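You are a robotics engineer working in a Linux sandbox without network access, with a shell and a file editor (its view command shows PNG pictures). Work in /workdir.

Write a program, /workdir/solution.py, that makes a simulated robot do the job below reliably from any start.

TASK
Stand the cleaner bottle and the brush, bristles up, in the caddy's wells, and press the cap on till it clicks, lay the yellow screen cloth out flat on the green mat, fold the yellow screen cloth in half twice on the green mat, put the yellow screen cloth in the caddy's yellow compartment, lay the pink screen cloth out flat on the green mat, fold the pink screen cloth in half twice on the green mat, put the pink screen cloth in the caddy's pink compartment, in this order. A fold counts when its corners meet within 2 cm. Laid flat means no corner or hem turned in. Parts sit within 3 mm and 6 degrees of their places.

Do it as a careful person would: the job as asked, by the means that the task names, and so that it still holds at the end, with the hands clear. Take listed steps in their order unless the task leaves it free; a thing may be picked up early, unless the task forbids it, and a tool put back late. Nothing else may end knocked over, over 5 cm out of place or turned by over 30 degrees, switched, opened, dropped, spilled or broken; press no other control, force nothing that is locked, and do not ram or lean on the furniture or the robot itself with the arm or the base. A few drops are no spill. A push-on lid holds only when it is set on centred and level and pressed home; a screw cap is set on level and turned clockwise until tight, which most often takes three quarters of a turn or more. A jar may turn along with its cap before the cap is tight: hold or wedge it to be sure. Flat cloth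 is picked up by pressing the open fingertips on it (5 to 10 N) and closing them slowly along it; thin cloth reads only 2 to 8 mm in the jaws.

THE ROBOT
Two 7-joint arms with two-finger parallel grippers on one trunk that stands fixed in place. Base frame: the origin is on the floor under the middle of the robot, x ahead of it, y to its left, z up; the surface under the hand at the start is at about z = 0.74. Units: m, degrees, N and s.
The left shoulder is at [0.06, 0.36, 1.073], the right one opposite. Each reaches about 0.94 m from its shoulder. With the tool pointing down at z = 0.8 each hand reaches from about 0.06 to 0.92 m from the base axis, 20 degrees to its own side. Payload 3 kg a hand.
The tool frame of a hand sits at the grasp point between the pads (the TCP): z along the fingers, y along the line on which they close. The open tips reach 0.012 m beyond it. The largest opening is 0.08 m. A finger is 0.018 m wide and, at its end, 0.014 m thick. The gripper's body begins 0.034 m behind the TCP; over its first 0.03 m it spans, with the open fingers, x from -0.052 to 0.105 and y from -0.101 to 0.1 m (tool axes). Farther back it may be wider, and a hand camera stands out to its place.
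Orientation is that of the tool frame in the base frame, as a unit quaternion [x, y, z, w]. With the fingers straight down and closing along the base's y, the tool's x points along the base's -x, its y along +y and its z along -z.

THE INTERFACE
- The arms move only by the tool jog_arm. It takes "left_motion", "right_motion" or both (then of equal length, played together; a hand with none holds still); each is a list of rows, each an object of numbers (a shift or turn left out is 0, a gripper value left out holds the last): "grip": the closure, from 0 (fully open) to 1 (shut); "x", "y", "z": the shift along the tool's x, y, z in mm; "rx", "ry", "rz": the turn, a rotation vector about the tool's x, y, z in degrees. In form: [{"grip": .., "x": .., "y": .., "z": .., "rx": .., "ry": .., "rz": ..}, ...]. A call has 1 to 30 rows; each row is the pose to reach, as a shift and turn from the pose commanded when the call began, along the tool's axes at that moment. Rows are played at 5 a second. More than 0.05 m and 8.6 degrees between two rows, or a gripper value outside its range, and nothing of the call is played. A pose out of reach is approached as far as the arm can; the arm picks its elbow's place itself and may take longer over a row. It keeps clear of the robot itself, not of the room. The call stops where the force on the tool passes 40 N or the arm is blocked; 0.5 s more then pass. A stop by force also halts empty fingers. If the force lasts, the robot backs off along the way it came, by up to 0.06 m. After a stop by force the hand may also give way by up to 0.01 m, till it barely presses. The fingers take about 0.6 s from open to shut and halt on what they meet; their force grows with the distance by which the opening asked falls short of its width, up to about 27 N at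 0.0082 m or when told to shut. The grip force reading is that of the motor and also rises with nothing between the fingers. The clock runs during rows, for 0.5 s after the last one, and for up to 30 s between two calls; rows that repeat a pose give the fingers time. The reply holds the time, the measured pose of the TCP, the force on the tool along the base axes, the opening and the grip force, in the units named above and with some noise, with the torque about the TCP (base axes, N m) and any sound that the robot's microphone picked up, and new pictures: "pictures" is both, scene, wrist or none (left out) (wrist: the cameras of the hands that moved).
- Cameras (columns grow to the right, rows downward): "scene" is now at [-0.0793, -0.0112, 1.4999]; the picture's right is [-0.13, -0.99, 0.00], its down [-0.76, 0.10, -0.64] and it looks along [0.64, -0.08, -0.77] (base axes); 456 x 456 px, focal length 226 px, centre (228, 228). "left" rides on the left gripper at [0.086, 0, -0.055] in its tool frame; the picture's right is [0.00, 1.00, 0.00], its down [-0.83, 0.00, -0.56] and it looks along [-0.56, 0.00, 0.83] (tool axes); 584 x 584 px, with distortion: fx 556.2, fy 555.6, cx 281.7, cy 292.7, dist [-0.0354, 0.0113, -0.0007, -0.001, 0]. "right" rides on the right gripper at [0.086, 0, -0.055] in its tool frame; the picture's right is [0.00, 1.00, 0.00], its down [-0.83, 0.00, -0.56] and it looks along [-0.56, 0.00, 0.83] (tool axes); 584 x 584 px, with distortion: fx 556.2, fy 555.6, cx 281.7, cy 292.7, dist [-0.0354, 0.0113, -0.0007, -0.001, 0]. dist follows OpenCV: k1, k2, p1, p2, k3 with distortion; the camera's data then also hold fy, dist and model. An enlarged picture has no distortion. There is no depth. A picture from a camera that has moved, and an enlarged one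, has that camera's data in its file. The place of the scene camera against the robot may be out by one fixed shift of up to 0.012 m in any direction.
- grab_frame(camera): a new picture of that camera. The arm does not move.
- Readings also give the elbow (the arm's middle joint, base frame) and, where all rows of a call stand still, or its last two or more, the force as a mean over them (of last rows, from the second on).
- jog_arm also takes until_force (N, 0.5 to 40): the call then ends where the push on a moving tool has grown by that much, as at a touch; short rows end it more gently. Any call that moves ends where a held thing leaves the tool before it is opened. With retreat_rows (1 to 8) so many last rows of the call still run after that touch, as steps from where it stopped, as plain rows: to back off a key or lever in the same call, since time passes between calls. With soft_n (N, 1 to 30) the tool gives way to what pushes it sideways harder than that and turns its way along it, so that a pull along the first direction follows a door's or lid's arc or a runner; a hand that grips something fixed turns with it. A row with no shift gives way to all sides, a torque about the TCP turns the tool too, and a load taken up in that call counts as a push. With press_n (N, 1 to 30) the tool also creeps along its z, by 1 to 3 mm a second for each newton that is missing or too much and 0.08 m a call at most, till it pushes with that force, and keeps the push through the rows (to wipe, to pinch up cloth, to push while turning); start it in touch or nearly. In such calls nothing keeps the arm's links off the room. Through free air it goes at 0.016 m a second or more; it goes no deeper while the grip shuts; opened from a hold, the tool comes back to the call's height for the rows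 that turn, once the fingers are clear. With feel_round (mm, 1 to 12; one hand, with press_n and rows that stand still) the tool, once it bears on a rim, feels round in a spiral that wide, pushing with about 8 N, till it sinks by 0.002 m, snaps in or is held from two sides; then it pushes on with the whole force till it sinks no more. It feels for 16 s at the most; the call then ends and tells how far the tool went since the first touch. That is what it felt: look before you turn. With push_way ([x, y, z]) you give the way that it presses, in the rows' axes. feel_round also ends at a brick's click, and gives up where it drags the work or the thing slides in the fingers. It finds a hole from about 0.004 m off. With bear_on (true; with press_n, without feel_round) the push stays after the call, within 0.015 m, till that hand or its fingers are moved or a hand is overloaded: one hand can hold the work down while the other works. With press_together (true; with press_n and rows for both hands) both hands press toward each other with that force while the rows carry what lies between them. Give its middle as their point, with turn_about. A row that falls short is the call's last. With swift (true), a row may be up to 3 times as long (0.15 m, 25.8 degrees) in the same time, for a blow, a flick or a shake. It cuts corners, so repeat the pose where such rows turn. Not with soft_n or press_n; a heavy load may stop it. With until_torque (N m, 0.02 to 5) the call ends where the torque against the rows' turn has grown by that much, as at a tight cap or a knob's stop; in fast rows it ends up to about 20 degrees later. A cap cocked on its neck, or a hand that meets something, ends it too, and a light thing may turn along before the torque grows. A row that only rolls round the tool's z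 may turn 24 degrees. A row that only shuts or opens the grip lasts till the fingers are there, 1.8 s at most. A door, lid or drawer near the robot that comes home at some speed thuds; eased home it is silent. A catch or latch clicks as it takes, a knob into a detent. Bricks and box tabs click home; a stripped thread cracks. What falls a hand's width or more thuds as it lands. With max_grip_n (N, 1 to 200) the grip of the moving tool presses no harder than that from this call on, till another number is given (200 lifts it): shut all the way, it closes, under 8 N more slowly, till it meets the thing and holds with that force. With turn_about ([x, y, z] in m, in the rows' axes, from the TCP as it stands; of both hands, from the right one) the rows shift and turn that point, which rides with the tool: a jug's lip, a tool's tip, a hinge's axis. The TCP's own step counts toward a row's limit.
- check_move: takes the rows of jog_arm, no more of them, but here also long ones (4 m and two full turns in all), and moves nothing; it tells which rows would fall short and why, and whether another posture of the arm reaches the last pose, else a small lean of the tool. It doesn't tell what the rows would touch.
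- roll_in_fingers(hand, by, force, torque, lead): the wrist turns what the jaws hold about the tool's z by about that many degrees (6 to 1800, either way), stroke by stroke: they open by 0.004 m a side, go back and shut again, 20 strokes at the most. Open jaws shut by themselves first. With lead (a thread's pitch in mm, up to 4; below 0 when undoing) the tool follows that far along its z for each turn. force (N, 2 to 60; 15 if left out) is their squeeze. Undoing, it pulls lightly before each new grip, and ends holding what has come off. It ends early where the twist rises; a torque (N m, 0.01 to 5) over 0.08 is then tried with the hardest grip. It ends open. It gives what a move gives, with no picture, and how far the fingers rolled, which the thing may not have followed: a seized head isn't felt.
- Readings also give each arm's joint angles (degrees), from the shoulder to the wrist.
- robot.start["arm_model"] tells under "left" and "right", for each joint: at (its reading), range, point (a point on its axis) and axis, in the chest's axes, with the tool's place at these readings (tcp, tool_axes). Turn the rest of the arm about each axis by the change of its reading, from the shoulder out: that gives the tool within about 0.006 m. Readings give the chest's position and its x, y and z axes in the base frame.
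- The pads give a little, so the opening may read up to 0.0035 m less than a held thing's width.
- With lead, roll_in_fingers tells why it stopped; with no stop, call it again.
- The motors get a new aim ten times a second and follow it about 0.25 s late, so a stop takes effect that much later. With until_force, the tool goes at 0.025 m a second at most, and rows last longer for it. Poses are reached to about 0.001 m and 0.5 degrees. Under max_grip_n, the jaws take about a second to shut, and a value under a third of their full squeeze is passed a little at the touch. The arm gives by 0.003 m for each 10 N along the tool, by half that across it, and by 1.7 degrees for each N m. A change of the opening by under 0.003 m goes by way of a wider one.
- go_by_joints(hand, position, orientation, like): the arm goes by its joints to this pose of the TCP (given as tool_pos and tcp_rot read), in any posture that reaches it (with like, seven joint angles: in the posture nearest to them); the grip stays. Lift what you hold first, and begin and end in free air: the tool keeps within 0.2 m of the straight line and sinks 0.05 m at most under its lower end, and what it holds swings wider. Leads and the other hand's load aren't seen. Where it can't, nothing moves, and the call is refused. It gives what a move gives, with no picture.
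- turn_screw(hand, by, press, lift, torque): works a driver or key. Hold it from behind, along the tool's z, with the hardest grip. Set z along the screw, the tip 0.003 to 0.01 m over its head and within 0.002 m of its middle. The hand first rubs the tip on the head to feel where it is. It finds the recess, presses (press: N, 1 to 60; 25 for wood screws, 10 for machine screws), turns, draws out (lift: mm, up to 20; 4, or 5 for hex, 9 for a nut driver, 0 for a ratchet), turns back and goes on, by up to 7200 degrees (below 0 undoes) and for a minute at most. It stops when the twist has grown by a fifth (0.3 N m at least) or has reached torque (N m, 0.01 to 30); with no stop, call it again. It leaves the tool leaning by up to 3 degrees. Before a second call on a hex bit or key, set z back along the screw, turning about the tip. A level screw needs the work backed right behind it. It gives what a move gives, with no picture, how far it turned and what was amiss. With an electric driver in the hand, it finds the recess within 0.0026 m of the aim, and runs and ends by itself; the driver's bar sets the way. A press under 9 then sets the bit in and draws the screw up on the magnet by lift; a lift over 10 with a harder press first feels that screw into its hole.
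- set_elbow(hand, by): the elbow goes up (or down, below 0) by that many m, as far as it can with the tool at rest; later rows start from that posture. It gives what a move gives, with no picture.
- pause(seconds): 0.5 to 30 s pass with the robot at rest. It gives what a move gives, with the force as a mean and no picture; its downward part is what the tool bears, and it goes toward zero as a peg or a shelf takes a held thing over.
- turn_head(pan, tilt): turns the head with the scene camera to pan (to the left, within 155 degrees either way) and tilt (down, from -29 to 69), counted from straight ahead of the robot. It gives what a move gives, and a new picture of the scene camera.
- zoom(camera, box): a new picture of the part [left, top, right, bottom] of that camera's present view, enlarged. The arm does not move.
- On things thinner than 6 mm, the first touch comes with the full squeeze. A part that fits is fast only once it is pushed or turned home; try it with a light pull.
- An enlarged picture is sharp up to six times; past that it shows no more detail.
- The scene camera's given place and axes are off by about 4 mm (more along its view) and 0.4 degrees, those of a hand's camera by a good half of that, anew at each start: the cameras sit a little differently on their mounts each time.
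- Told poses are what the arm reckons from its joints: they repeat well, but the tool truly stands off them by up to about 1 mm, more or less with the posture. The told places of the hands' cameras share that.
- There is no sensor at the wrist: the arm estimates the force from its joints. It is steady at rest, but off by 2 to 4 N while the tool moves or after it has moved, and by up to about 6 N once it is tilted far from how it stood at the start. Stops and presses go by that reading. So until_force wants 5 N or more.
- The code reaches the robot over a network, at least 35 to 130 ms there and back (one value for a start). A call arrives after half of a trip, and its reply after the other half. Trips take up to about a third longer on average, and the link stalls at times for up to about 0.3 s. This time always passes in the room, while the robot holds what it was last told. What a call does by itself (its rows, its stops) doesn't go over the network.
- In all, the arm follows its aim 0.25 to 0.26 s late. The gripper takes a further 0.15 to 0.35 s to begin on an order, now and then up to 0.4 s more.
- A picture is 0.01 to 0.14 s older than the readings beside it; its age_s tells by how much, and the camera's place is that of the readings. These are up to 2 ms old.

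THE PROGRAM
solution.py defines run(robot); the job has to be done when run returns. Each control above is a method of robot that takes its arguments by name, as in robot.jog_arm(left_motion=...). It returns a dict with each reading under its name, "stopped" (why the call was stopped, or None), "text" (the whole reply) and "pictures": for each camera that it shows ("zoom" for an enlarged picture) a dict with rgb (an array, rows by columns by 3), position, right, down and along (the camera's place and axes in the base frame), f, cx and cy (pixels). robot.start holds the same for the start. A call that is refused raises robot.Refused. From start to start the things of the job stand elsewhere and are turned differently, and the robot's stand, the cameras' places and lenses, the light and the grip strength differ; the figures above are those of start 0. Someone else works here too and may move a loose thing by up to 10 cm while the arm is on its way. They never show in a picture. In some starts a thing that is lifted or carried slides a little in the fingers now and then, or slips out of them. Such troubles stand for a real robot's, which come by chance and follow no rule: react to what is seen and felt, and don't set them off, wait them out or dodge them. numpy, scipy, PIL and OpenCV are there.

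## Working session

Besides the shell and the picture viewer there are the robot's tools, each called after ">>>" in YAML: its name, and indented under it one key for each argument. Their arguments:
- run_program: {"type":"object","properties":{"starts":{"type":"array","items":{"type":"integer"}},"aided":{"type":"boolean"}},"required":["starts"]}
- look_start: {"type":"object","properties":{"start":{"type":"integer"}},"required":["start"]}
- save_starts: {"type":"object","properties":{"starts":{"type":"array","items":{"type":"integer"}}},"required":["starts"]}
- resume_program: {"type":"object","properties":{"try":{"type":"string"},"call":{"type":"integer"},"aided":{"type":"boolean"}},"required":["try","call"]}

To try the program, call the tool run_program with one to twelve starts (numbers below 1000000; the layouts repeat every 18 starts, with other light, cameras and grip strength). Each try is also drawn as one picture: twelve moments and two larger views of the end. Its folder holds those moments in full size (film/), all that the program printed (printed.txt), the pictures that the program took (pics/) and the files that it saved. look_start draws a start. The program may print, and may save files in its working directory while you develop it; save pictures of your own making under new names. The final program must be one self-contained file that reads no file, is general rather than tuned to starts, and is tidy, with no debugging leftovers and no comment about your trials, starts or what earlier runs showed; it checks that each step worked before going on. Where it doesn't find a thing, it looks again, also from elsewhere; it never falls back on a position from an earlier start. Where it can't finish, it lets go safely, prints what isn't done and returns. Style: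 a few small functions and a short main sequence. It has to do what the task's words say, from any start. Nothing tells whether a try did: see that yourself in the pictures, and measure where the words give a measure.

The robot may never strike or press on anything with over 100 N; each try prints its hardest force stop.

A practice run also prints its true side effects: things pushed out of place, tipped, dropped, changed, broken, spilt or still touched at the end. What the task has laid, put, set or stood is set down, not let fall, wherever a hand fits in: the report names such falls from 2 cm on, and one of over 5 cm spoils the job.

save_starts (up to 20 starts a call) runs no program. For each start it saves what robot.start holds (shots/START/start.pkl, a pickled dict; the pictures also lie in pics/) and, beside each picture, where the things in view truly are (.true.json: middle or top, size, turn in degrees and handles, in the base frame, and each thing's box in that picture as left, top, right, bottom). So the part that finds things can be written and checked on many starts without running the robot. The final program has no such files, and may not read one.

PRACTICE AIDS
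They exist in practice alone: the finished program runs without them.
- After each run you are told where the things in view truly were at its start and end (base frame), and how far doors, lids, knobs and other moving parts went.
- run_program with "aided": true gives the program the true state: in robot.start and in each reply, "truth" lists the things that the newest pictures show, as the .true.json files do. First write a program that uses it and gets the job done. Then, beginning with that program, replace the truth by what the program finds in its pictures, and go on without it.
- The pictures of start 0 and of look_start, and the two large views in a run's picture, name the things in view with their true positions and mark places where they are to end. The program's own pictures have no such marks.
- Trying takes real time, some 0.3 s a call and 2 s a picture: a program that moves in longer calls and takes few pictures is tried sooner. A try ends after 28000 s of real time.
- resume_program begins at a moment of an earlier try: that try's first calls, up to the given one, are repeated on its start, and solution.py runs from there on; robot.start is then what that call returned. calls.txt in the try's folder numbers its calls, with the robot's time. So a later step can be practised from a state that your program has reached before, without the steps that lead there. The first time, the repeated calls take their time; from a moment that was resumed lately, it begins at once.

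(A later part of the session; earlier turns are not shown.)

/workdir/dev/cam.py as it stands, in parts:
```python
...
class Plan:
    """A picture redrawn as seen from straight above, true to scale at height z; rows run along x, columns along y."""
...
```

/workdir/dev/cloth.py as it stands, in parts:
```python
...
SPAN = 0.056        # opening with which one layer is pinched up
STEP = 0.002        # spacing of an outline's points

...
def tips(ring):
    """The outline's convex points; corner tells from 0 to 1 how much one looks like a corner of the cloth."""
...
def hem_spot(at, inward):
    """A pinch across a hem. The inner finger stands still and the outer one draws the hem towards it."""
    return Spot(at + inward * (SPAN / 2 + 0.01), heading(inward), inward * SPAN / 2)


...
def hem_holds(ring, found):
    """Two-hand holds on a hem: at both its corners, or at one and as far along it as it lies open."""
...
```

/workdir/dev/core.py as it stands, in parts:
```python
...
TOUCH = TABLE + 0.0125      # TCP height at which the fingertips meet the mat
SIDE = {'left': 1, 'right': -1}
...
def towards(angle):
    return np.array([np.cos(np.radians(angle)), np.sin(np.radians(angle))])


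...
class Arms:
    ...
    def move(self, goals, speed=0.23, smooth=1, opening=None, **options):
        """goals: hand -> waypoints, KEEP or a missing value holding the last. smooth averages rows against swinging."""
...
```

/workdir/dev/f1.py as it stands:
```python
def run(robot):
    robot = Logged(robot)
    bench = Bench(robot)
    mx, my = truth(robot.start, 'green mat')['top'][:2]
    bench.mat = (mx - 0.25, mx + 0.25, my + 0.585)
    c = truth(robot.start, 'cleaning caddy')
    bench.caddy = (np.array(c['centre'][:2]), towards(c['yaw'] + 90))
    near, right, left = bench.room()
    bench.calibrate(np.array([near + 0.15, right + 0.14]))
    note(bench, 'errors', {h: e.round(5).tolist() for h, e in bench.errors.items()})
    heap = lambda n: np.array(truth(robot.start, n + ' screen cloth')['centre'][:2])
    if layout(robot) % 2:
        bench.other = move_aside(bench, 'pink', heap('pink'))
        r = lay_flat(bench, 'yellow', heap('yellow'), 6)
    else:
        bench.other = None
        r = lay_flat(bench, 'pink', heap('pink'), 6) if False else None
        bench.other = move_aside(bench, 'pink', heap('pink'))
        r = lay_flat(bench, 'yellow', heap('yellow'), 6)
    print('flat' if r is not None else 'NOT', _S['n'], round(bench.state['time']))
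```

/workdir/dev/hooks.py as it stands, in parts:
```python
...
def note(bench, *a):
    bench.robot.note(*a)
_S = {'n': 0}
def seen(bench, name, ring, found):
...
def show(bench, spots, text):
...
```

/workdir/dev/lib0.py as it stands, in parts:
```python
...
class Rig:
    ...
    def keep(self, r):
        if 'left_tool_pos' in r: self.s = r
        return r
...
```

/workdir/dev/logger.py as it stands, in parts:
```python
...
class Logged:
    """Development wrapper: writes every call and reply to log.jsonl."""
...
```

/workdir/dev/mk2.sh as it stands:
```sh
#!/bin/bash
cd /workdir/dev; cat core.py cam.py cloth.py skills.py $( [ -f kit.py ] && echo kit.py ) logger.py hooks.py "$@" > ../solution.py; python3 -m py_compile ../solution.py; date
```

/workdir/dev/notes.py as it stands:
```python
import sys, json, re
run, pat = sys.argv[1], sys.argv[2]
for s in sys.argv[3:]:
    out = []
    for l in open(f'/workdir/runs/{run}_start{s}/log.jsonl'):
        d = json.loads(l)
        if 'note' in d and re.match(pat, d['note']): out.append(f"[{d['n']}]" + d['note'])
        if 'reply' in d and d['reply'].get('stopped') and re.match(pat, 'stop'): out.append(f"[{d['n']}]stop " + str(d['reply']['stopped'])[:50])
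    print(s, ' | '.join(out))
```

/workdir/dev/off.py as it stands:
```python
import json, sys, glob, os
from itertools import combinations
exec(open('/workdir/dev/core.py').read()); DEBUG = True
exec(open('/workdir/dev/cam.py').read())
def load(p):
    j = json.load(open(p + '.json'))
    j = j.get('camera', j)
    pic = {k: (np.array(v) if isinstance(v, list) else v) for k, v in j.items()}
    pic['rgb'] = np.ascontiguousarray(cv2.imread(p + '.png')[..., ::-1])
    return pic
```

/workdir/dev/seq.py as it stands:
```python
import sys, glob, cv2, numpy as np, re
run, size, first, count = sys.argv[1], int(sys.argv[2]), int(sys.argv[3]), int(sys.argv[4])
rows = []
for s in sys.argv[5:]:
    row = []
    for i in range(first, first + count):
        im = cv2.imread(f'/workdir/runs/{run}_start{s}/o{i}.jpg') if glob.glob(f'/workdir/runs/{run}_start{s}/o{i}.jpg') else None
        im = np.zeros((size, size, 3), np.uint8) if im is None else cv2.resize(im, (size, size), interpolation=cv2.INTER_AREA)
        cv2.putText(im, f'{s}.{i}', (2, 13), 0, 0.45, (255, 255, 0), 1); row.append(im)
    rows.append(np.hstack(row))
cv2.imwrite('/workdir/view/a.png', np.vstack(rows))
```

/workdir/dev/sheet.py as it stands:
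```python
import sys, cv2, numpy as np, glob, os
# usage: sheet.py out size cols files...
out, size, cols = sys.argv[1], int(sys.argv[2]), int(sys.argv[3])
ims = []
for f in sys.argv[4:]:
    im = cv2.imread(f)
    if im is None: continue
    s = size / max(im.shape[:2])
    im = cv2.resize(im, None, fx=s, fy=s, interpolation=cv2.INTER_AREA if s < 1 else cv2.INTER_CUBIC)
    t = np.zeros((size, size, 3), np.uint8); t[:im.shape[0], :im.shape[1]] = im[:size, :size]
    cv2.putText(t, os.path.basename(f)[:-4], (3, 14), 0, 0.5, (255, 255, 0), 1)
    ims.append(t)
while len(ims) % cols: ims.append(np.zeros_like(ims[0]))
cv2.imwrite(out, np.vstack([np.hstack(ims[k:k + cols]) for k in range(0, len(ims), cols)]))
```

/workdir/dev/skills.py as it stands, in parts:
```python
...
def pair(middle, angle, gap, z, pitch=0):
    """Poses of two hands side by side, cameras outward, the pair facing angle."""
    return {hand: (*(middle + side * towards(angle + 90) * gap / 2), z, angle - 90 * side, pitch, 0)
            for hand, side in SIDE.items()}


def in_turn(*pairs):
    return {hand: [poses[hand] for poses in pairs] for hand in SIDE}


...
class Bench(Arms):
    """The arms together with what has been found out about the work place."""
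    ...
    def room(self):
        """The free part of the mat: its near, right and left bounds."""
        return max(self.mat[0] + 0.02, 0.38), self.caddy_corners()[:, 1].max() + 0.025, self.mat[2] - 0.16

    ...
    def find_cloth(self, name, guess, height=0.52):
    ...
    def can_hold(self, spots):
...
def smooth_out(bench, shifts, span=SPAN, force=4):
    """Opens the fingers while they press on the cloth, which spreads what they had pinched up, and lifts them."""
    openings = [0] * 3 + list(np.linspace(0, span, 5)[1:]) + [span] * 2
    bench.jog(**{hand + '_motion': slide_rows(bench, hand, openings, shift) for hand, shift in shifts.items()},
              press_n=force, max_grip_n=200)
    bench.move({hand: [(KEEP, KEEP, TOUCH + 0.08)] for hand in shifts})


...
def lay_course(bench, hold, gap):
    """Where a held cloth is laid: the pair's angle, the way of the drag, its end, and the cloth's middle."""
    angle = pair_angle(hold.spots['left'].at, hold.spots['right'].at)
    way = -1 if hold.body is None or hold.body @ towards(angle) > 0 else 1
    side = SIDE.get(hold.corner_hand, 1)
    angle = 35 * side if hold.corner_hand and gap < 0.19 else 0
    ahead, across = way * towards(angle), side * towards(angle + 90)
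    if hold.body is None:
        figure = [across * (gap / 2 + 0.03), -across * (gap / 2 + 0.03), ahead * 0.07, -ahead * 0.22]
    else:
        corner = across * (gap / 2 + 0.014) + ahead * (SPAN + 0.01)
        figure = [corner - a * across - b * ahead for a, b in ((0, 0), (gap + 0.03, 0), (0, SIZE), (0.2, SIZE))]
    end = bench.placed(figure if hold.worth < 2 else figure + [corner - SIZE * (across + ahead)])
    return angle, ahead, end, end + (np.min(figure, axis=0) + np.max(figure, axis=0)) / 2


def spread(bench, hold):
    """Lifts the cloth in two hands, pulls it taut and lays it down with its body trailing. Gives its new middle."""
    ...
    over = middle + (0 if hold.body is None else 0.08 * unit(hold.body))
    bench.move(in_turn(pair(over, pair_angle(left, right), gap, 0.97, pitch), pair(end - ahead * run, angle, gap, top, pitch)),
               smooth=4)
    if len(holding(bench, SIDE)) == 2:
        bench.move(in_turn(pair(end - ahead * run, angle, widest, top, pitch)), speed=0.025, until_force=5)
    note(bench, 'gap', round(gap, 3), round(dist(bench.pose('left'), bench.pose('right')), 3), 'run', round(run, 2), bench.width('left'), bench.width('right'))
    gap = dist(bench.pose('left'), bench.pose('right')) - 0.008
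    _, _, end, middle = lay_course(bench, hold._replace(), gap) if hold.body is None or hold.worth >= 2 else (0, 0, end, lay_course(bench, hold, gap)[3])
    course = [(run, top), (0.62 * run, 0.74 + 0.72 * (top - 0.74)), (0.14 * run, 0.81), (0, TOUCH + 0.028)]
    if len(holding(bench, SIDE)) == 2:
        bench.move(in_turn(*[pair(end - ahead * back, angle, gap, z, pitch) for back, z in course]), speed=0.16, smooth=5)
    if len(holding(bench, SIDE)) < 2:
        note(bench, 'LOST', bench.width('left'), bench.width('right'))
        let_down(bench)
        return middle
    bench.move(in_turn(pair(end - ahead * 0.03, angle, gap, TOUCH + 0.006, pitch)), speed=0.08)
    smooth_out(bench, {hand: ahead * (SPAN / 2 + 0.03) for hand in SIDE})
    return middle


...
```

```bash
cd /workdir; python3 dev/seq.py 021 220 2 8 6 7 10 12 13 17; python3 dev/notes.py 021 'MISS|LOST|gap' 6 7 10 12 13 17
```

```text
6 [30]gap 0.246 0.264 run 0.3 0.0024 0.0029 | [41]gap 0.249 0.262 run 0.3 0.0026 0.0026 | [52]gap 0.258 0.268 run 0.3 0.0028 0.0026 | [63]gap 0.26 0.265 run 0.3 0.0026 0.0026 | [74]gap 0.267 0.271 run 0.3 0.0028 0.0026
7 [30]gap 0.104 0.116 run 0.35 0.0024 0.0024 | [39]MISS 0.0 0.0042 | [49]gap 0.102 0.109 run 0.3 0.0024 0.004 | [70]gap 0.26 0.284 run 0.36 0.0022 0.0036
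10 [30]gap 0.202 0.218 run 0.33 0.0022 0.0029 | [41]gap 0.254 0.266 run 0.3 0.0026 0.0026 | [52]gap 0.255 0.27 run 0.3 0.0026 0.0026 | [63]gap 0.261 0.266 run 0.3 0.0022 0.0026 | [74]gap 0.264 0.27 run 0.3 0.0026 0.0026
12 [39]gap 0.152 0.158 run 0.24 0.003 0.0024 | [51]gap 0.212 0.245 run 0.32 0.0024 0.0027 | [62]gap 0.145 0.161 run 0.37 0.003 0.0033 | [73]gap 0.213 0.246 run 0.32 0.0027 0.0027 | [84]gap 0.188 0.201 run 0.37 0.0024 0.0027
13 [28]MISS 0.0 0.0025 | [38]gap 0.197 0.213 run 0.37 0.0023 0.0028 | [49]gap 0.254 0.267 run 0.24 0.0025 0.0028 | [60]gap 0.248 0.257 run 0.3 0.0028 0.0025 | [71]gap 0.242 0.257 run 0.37 0.0032 0.0023
17 [39]gap 0.161 0.184 run 0.35 0.0025 0.0027 | [50]gap 0.207 0.201 run 0.36 0.0022 0.0025 | [61]gap 0.191 0.206 run 0.33 0.0027 0.0027 | [72]gap 0.243 0.292 run 0.37 0.0032 0.0031 | [83]gap 0.3 0.327 run 0.37 0.0043 0.0022
```

View /workdir/view/a.png

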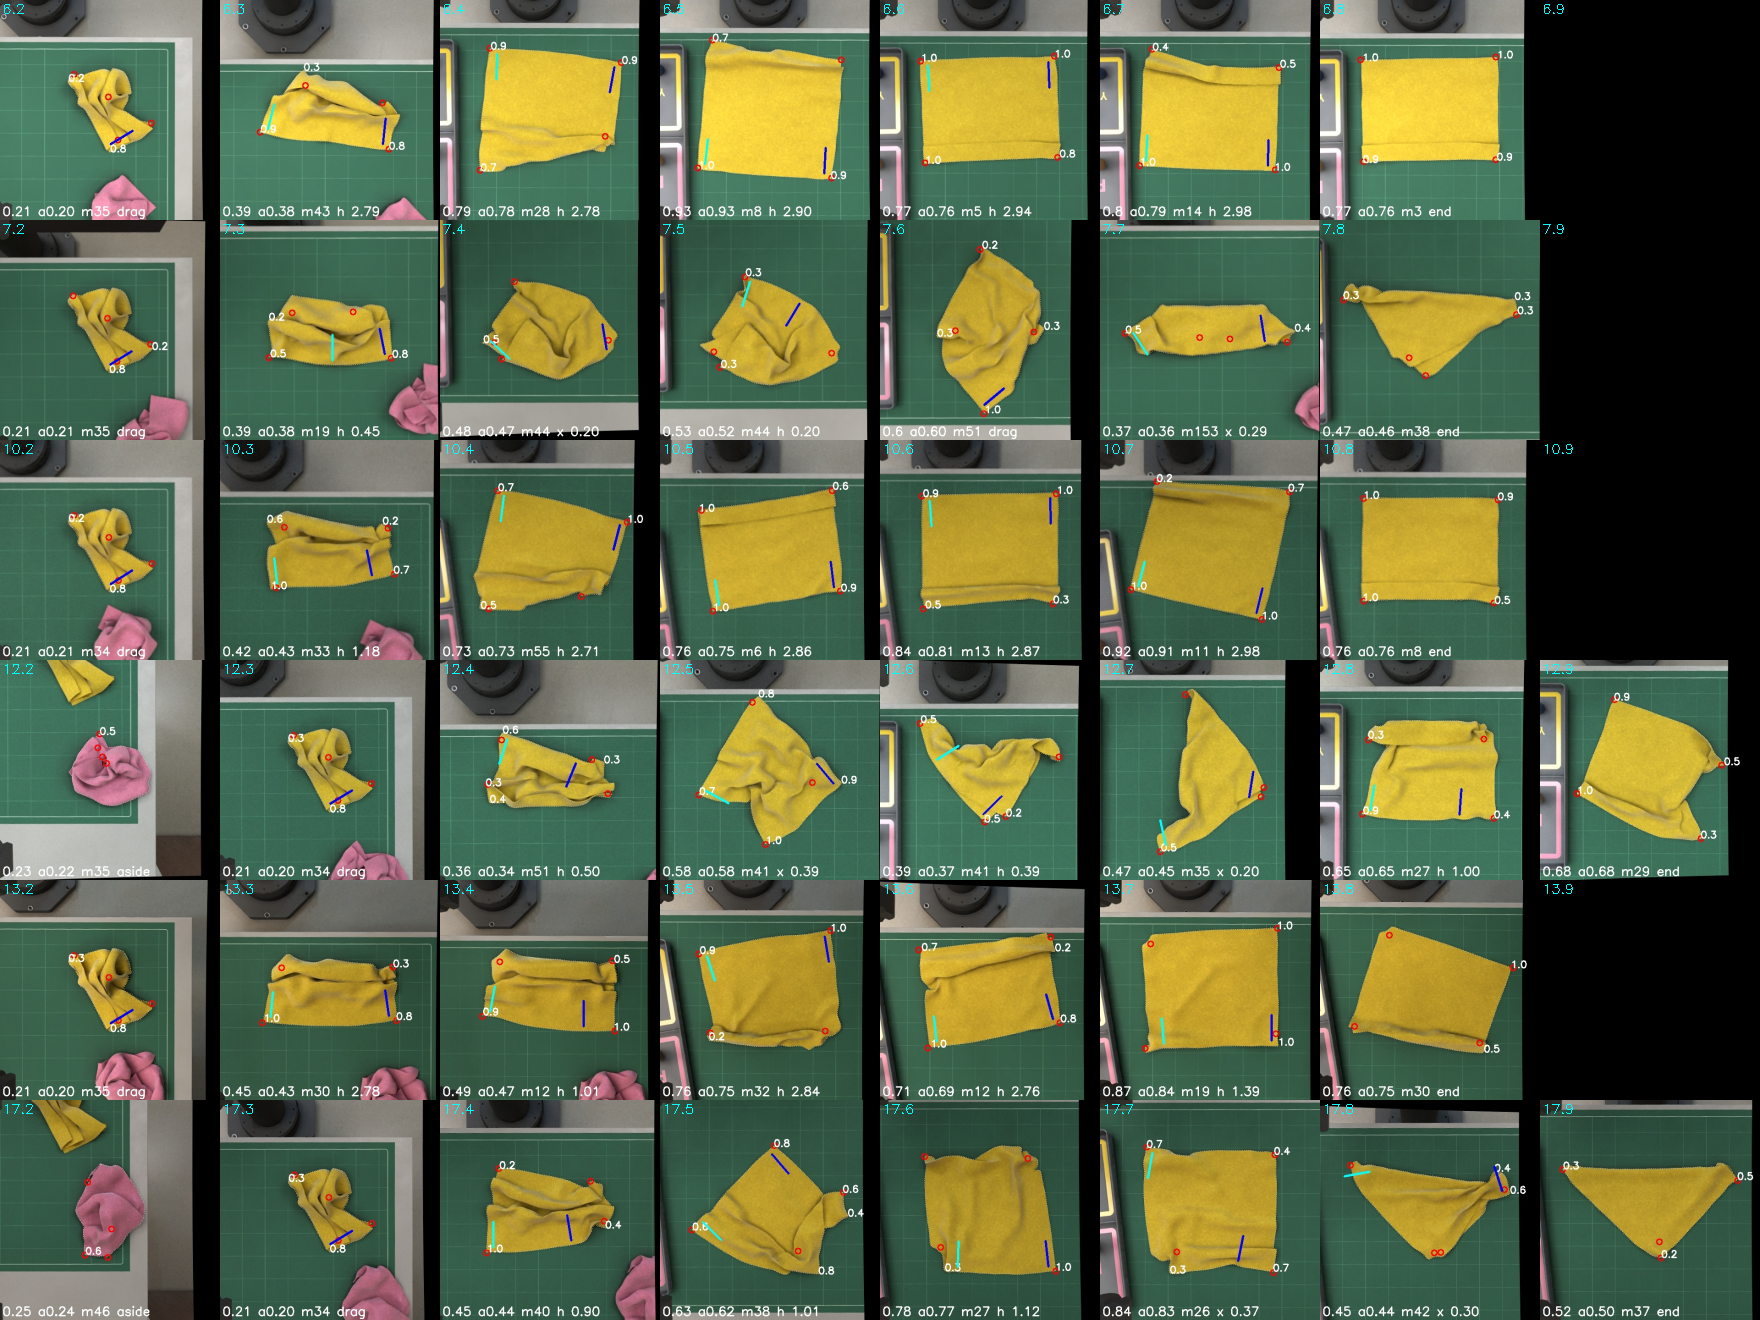

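```bash
cd /workdir; python3 - <<'EOF'
p='/workdir/dev/cloth.py'; s=open(p).read()
s=s.replace("STEP = 0.002 ","P = dict(over=0.01, down=[(0, 0.028), (0.008, 0.014), (0.03, 0.004)], force=4, pics='none', extra=0.0)\nSTEP = 0.002 ")
s=s.replace("(SPAN / 2 + 0.01), heading","(SPAN / 2 + P['over']), heading")
open(p,'w').write(s)
p='/workdir/dev/skills.py'; s=open(p).read()
s=s.replace("ahead * (SPAN + 0.01)","ahead * (SPAN + P['over'])")
s=s.replace("(0, TOUCH + 0.028)]","(0, TOUCH + P['down'][0][1])]")
s=s.replace("for back, z in course]), speed=0.16, smooth=5)","for back, z in course]), speed=0.16, smooth=5, pictures=P['pics'])")
s=s.replace("""    bench.move(in_turn(pair(end - ahead * 0.03, angle, gap, TOUCH + 0.006, pitch)), speed=0.08)
    smooth_out(bench, {hand: ahead * (SPAN / 2 + 0.03) for hand in SIDE})""","""    bench.move(in_turn(*[pair(end - ahead * back, angle, gap, TOUCH + z, pitch) for back, z in P['down'][1:]]), speed=0.06, pictures=P['pics'])
    smooth_out(bench, {hand: ahead * (SPAN / 2 + P['down'][-1][0] + P['extra']) for hand in SIDE}, force=P['force'])""")
s=s.replace("press_n=force, max_grip_n=200)","press_n=force, max_grip_n=200, pictures=P['pics'])")
open(p,'w').write(s)
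EOF
cat >> dev/hooks.py <<'EOF'
MATS = {0:(.657,-.225),1:(.557,-.075),2:(.657,-.175),3:(.607,-.075),4:(.607,-.125),5:(.707,-.075),6:(.657,-.125),7:(.507,-.075),8:(.657,-.175),9:(.607,-.125),10:(.607,-.025),11:(.607,-.125),12:(.657,-.025),13:(.707,-.075),14:(.557,-.075),15:(.657,-.075),16:(.607,-.025),17:(.557,-.175)}
def resumed(robot):
    """Bench for a resumed try; KNOWN is generated by dev/known.py."""
    robot = Logged(robot); bench = Bench(robot)
    p = np.r_[robot.start['left_tool_pos'], robot.start['right_tool_pos'], robot.start['time'] * 0.01]
    k = min(KNOWN, key=lambda k: np.abs(np.array(k['key']) - p).sum())
    mx, my = MATS[k['start'] % 18]
    bench.mat = (mx - 0.25, mx + 0.25, my + 0.585); bench.caddy = (np.array(k['caddy'][:2]), towards(k['caddy'][2] + 90))
    bench.errors = {h: np.array(e) for h, e in k['errors'].items()}
    note(bench, 'errors', k['errors']); note(bench, 'caddy', k['caddy'])
    return robot, bench, k['start'], k['tag']
EOF
cat > dev/known.py <<'EOF'
"""known.py run:start:call[:tag] ... -> dev/known_gen.py"""
import sys, json, re
out = []
for i, a in enumerate(sys.argv[1:]):
    run, s, call = a.split(':')[:3]
    L = [json.loads(l) for l in open(f'/workdir/runs/{run}_start{s}/log.jsonl')]
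    total = len([l for l in open(f'/workdir/runs/{run}_start{s}/calls.txt') if re.match(r'\s*\d', l)])
    R = [d for d in L if 'reply' in d]
    n = total if call == 'end' else int(call)
    r = R[n - (total - len(R)) - 1]['reply']
    errors = eval([d['note'] for d in L if d.get('note', '').startswith('errors')][0][7:])
    cad = [d['note'] for d in L if d.get('note', '').startswith('caddy')]
    if cad: caddy = eval(cad[0][6:])
    else:
        t = [t for d in R for t in d['reply'].get('truth', []) if t['name'] == 'cleaning caddy'][0]; caddy = t['centre'][:2] + [t['yaw']]
    out.append(dict(start=int(s), tag=i, key=r['left_tool_pos'] + r['right_tool_pos'] + [r['time'] * 0.01], errors=errors, caddy=caddy))
    print(f'runs/{run}_start{s}', n, r['time'])
open('/workdir/dev/known_gen.py', 'w').write('\nKNOWN = ' + repr(out) + '\n')
EOF
cat > dev/f2.py <<'EOF'

V = [dict(over=0.010, down=[(0, 0.028), (0.008, 0.014), (0.03, 0.004)], force=4),
     dict(over=0.022, down=[(0, 0.034), (0.010, 0.020), (0.04, 0.003)], force=4),
     dict(over=0.016, down=[(0, 0.028), (0.008, 0.014), (0.03, 0.003)], force=4),
     dict(over=0.022, down=[(0, 0.034), (0.010, 0.020), (0.04, 0.003)], force=7),
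     dict(over=0.030, down=[(0, 0.040), (0.012, 0.025), (0.05, 0.003)], force=5)]
def run(robot):
    robot, bench, start, tag = resumed(robot)
    near, right, left = bench.room()
    guess = np.array([near + 0.15, right + 0.16]); out = []
    for k in [(1, 2, 0), (2, 3, 4), (4, 1, 3)][tag] + (None,):
        ring = bench.find_cloth('yellow', guess); found = tips(ring); seen(bench, 'yellow', ring, found)
        out.append(_S['txt'])
        if k is None: show(bench, {}, 'end'); break
        P.update(V[k], pics='wrist')
        holds = sorted(hem_holds(ring, found), key=lambda hold: -hold.worth)
        hold = next((hold for hold in holds if bench.can_hold(hold.spots)), None)
        show(bench, hold.spots, f'V{k}'); out.append(f'V{k}')
        g = spread(bench, hold)
        guess = guess if g is None else g
    print(*out)
EOF
head -3 runs/021_start6/calls.txt | cut -c1-150; python3 dev/known.py 021:6:end 021:10:end 021:1:end; dev/mk2.sh known_gen.py f2.py
```

```text
1 4.6 s jog_arm
2 6.8 s jog_arm
3 9.0 s jog_arm
runs/021_start6 79 193.0
runs/021_start10 79 198.2
runs/021_start1 80 192.2
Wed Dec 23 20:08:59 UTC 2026
```

>>> resume_program:
  try: "runs/021_start6"
  call: 79
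  aided: true

```text
start 6: the program ran to its end; ended at 275 s after 34 calls; force stops 0; side effects: none; picture: runs/022_start6/film.png
truly, at the start (base frame, m): cleaning caddy middle [0.636, -0.284, 0.758], turned -89.0 degrees; screen cleaner bottle middle [0.586, -0.285, 0.803], turned -89.0 degrees; dusting brush middle [0.685, -0.223, 0.791], turned -89.0 degrees; bottle cap middle [0.49, -0.222, 0.76], turned 91.0 degrees; yellow screen cloth middle [0.538, 0.308, 0.758], its own corners [[0.478, 0.239, 0.741], [0.527, 0.314, 0.741], [0.584, 0.408, 0.741], [0.621, 0.335, 0.753]], 21% lying open; green mat top [0.657, -0.125, 0.74], turned -90.0 degrees; caddy's yellow compartment top [0.538, -0.259, 0.744], turned -89.0 degrees; pink screen cloth middle [0.819, 0.345, 0.759], its own corners [[0.737, 0.296, 0.775], [0.736, 0.402, 0.741], [0.779, 0.456, 0.768], [0.885, 0.268, 0.752]], 30% lying open; caddy's pink compartment top [0.732, -0.255, 0.744], turned -89.0 degrees; orange t-shirt middle [0.621, -0.596, 0.793], its own corners (two of the hem, then the upper outer ends) [[0.741, -0.576, 0.795], [0.737, -0.641, 0.79], [0.65, -0.667, 0.791], [0.655, -0.525, 0.793]], the middle of its top edge [0.746, -0.597, 0.789], 28% lying open; folded orange t-shirt middle [0.63, -0.603, 0.771], turned -89.0 degrees; folded orange t-shirt middle [0.639, -0.598, 0.75], turned -91.0 degrees
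truly, at the end (base frame, m): cleaning caddy middle [0.636, -0.284, 0.758], turned -89.0 degrees; screen cleaner bottle middle [0.586, -0.285, 0.803], turned -89.0 degrees; dusting brush middle [0.685, -0.223, 0.791], turned -91.0 degrees; bottle cap middle [0.49, -0.222, 0.76], turned 91.0 degrees; yellow screen cloth middle [0.607, 0.003, 0.743], its own corners [[0.729, -0.122, 0.742], [0.507, -0.158, 0.741], [0.437, 0.113, 0.741], [0.715, 0.168, 0.741]], 87% lying open; green mat top [0.657, -0.125, 0.74], turned -90.0 degrees; caddy's yellow compartment top [0.538, -0.259, 0.744], turned -89.0 degrees; pink screen cloth middle [0.808, 0.345, 0.754], its own corners [[0.768, 0.419, 0.741], [0.835, 0.417, 0.741], [0.785, 0.396, 0.741], [0.734, 0.339, 0.741]], 25% lying open; caddy's pink compartment top [0.732, -0.255, 0.744], turned -89.0 degrees; orange t-shirt middle [0.621, -0.596, 0.793], its own corners (two of the hem, then the upper outer ends) [[0.741, -0.576, 0.795], [0.737, -0.641, 0.79], [0.65, -0.667, 0.791], [0.655, -0.525, 0.793]], the middle of its top edge [0.746, -0.597, 0.789], 28% lying open; folded orange t-shirt middle [0.63, -0.603, 0.771], turned -89.0 degrees; folded orange t-shirt middle [0.639, -0.598, 0.75], turned -91.0 degrees
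0.77 a0.76 m3 V1 0.76 a0.76 m3 V2 0.87 a0.87 m9 V0 0.87 a0.87 m27
```

>>> resume_program:
  try: "runs/021_start10"
  call: 79
  aided: true

```text
start 10: the program ran to its end; ended at 288 s after 34 calls; force stops 0; side effects: none; picture: runs/023_start10/film.png
truly, at the start (base frame, m): cleaning caddy middle [0.677, -0.184, 0.758], turned -82.0 degrees; screen cleaner bottle middle [0.628, -0.191, 0.803], turned -82.0 degrees; dusting brush middle [0.718, -0.117, 0.791], turned -82.0 degrees; bottle cap middle [0.525, -0.139, 0.76], turned 98.0 degrees; yellow screen cloth middle [0.489, 0.408, 0.758], its own corners [[0.429, 0.338, 0.741], [0.477, 0.414, 0.741], [0.534, 0.508, 0.741], [0.571, 0.435, 0.753]], 21% lying open; green mat top [0.607, -0.025, 0.74], turned -90.0 degrees; caddy's yellow compartment top [0.577, -0.17, 0.744], turned -82.0 degrees; pink screen cloth middle [0.768, 0.424, 0.757], its own corners [[0.678, 0.367, 0.749], [0.713, 0.499, 0.741], [0.738, 0.548, 0.743], [0.868, 0.391, 0.741]], 37% lying open; caddy's pink compartment top [0.77, -0.144, 0.744], turned -82.0 degrees; orange t-shirt middle [0.57, -0.497, 0.793], its own corners (two of the hem, then the upper outer ends) [[0.691, -0.476, 0.795], [0.687, -0.541, 0.79], [0.6, -0.568, 0.791], [0.605, -0.425, 0.793]], the middle of its top edge [0.696, -0.497, 0.789], 28% lying open
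truly, at the end (base frame, m): cleaning caddy middle [0.677, -0.184, 0.758], turned -82.0 degrees; screen cleaner bottle middle [0.628, -0.191, 0.803], turned -82.0 degrees; dusting brush middle [0.718, -0.117, 0.791], turned -82.0 degrees; bottle cap middle [0.525, -0.139, 0.76], turned 98.0 degrees; yellow screen cloth middle [0.461, 0.137, 0.744], its own corners [[0.563, -0.025, 0.741], [0.378, 0.002, 0.741], [0.378, 0.293, 0.743], [0.6, 0.266, 0.745]], 71% lying open; green mat top [0.607, -0.025, 0.74], turned -90.0 degrees; caddy's yellow compartment top [0.577, -0.17, 0.744], turned -82.0 degrees; pink screen cloth middle [0.703, 0.456, 0.763], its own corners [[0.626, 0.413, 0.741], [0.744, 0.478, 0.741], [0.76, 0.497, 0.741], [0.757, 0.475, 0.741]], 19% lying open; caddy's pink compartment top [0.77, -0.144, 0.744], turned -82.0 degrees; orange t-shirt middle [0.57, -0.497, 0.793], its own corners (two of the hem, then the upper outer ends) [[0.691, -0.476, 0.795], [0.687, -0.541, 0.79], [0.6, -0.568, 0.791], [0.605, -0.425, 0.793]], the middle of its top edge [0.696, -0.497, 0.789], 28% lying open; folded orange t-shirt middle [0.58, -0.503, 0.771], turned -89.0 degrees; folded orange t-shirt middle [0.588, -0.498, 0.75], turned -91.0 degrees
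0.76 a0.76 m8 V2 0.92 a0.92 m6 V3 0.75 a0.75 m5 V4 0.71 a0.71 m16
```

```bash
cd /workdir; ls -d runs/02[2-9]*; stat -c '%y %n' runs/02[2-9]*/solution.py runs/02[2-9]*/o0.jpg runs/02[2-9]*/film.png
```

```text
runs/022_start6
runs/023_start10
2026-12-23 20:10:22.353097468 +0000 runs/022_start6/solution.py
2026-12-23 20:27:46.529761550 +0000 runs/023_start10/solution.py
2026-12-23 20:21:07.511580027 +0000 runs/022_start6/o0.jpg
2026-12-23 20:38:17.120849322 +0000 runs/023_start10/o0.jpg
1970-01-01 00:00:00.000000000 +0000 runs/022_start6/film.png
1970-01-01 00:00:00.000000000 +0000 runs/023_start10/film.png
```

```bash
cd /workdir
ls runs/022_start6/pics/*.png | xargs -n1 basename | tr '\n' ' '; python3 dev/sheet.py view/a.png 300 6 $(ls runs/022_start6/pics/*_right.png | tail -n +2 | head -12) $(ls runs/023_start10/pics/*_right.png | tail -n +2| head -12)
```

```text
106_left.png 106_right.png 107_left.png 107_right.png 115_left.png 115_right.png 116_left.png 116_right.png 118_left.png 118_right.png 120_left.png 120_right.png 128_left.png 128_right.png 130_left.png 130_right.png 131_left.png 131_right.png 133_left.png 133_right.png 141_left.png 141_right.png 142_left.png 142_right.png 144_left.png 144_right.png 146_left.png 146_right.png 
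```

View /workdir/view/a.png

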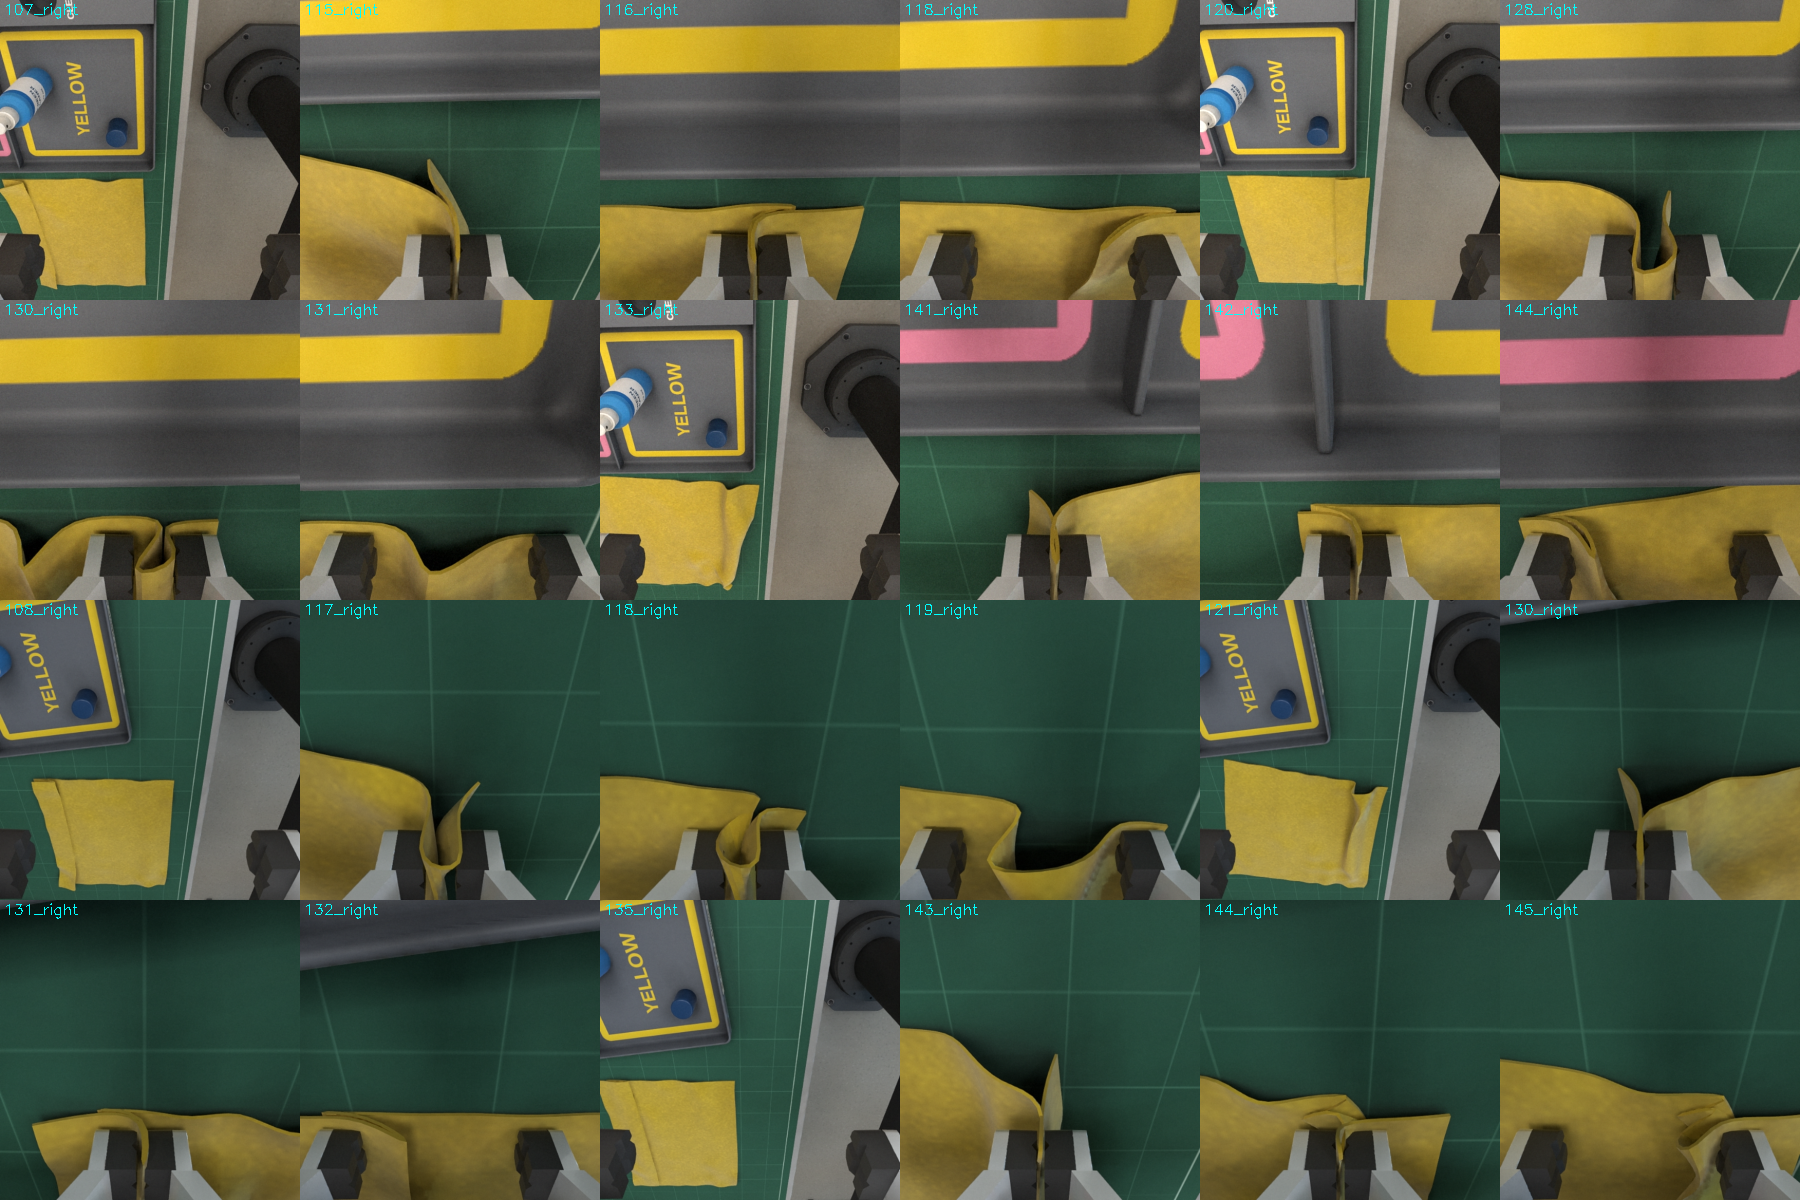

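```bash
cd /workdir
cat >> dev/off.py <<'EOF'
exec(open('/workdir/dev/cloth.py').read())
def samples(run):
    for d in sorted(glob.glob(f'/workdir/runs/{run}_start*')):
        for l in open(d + '/log.jsonl'):
            j = json.loads(l)
            if j.get('note', '').startswith('seen'):
                w = j['note'].split(' ', 6); n = int(w[1])
                try: K = np.array(eval(w[6][:w[6].index(']]') + 2]))
                except Exception: continue
                yield d.split('_start')[1] + '.' + str(n), w[2], np.load(f'{d}/ring{n}.npy'), K
EOF
cat > /tmp/t2.py <<'EOF'
exec(open('/workdir/dev/off.py').read())
rows=[]
for tag,name,ring,K in samples('021'):
    if int(tag.split('.')[1])<3: continue
    for t in tips(ring):
        d=np.linalg.norm(K[:,:2]-t.at,axis=1); k=d.argmin()
        ang=np.degrees(np.arccos(t.edges[0]@t.edges[1]))
        rows.append((tag,d[k]*1000,K[k,2],ang,min(t.runs),max(t.runs),t.corner))
for r in rows:
    if r[1]<16 and r[6]<0.3 and r[4]>0.04: print('missed',r[0],np.round(r[1:],3))
T=np.array([r[1:] for r in rows])
for lo,hi in ((0,.1),(.1,.3),(.3,.5),(.5,.7),(.7,.9),(.9,1.1)):
    m=(T[:,5]>=lo)&(T[:,5]<hi); print(lo,hi,m.sum(),(T[m,0]<14).sum())
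m=(T[:,5]>.7)&(T[:,0]<14); print(np.percentile(T[m,0],[10,50,90]))
EOF
python3 /tmp/t2.py; python3 dev/sheet.py view/a.png 480 3 runs/021_start0/o6.jpg runs/021_start17/o7.jpg runs/021_start7/o5.jpg
```

```text
missed 1.3 [1.10960e+01 7.41000e-01 1.15401e+02 4.60000e-02 1.46000e-01 1.19000e-01]
missed 1.4 [7.494e+00 7.410e-01 5.892e+01 4.200e-02 2.580e-01 8.700e-02]
missed 17.9 [1.84000e+00 7.41000e-01 1.11741e+02 7.80000e-02 2.46000e-01 2.37000e-01]
missed 4.7 [ 1.179  0.747 55.537  0.178  0.23   0.086]
missed 4.8 [ 1.417  0.747 54.821  0.182  0.23   0.078]
missed 5.5 [1.79600e+00 7.41000e-01 1.73408e+02 5.80000e-02 5.80000e-02 0.00000e+00]
missed 5.6 [2.61600e+00 7.41000e-01 1.73724e+02 5.80000e-02 5.80000e-02 0.00000e+00]
missed 7.4 [3.73800e+00 7.50000e-01 1.57453e+02 6.20000e-02 1.34000e-01 0.00000e+00]
0 0.1 183 31
0.1 0.3 71 29
0.3 0.5 44 23
0.5 0.7 52 38
0.7 0.9 37 29
0.9 1.1 62 58
[0.72236526 1.80198355 3.99674166]
```

View /workdir/view/a.png

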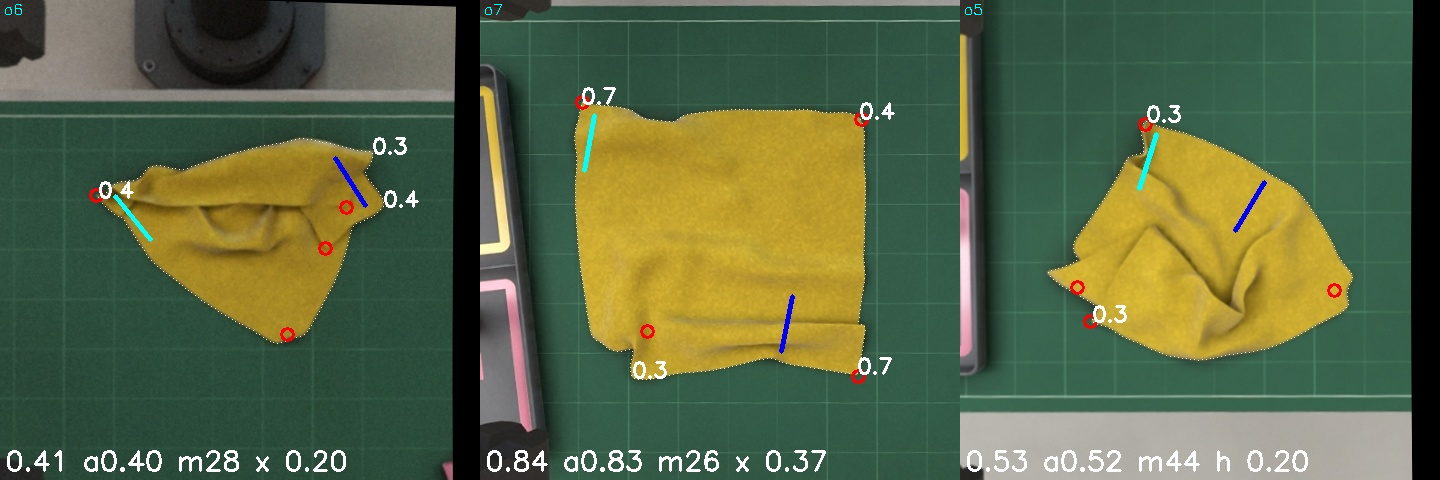

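```bash
cd /workdir; cat > /tmp/t3.py <<'EOF'
exec(open('/workdir/dev/off.py').read())
def looks(run,s):
    d=f'runs/{run}_start{s}/'
    L=[json.loads(l) for l in open(d+'log.jsonl')]
    pics=sorted(glob.glob(d+'pics/*_left.png'))[1:]
    k=-1; out=[]
    for j in L:
        if 'left' in j.get('pics',[]): k+=1
        if j.get('note','').startswith('seen'):
            w=j['note'].split(' ',6); out.append((pics[k][:-4],np.array(eval(w[6][:w[6].index(']]')+2]))))
    return out
rows=[]
for s,idx,ks in ((0,range(3,9),(1,)),(13,range(3,9),(0,)),(13,range(3,9),(1,)),(17,range(4,10),(0,))):
    Ls=looks('021',s); row=[]
    for i in idx:
        p,K=Ls[i]; pic=load(p); k=K[ks[0]]
        im=Plan(pic,k[:2],0.04,k[2],0.0004).rgb[...,::-1].copy(); im=cv2.convertScaleAbs(im,alpha=200/np.percentile(im,98))
        cv2.circle(im,(100,100),3,(0,0,255),1); cv2.putText(im,f'{s}.{i} z{k[2]}',(2,14),0,.5,(255,255,255)); row.append(im)
    rows.append(np.hstack(row))
cv2.imwrite('view/a.png',np.vstack(rows))
EOF
python3 /tmp/t3.py
```

```text
(no output)
```

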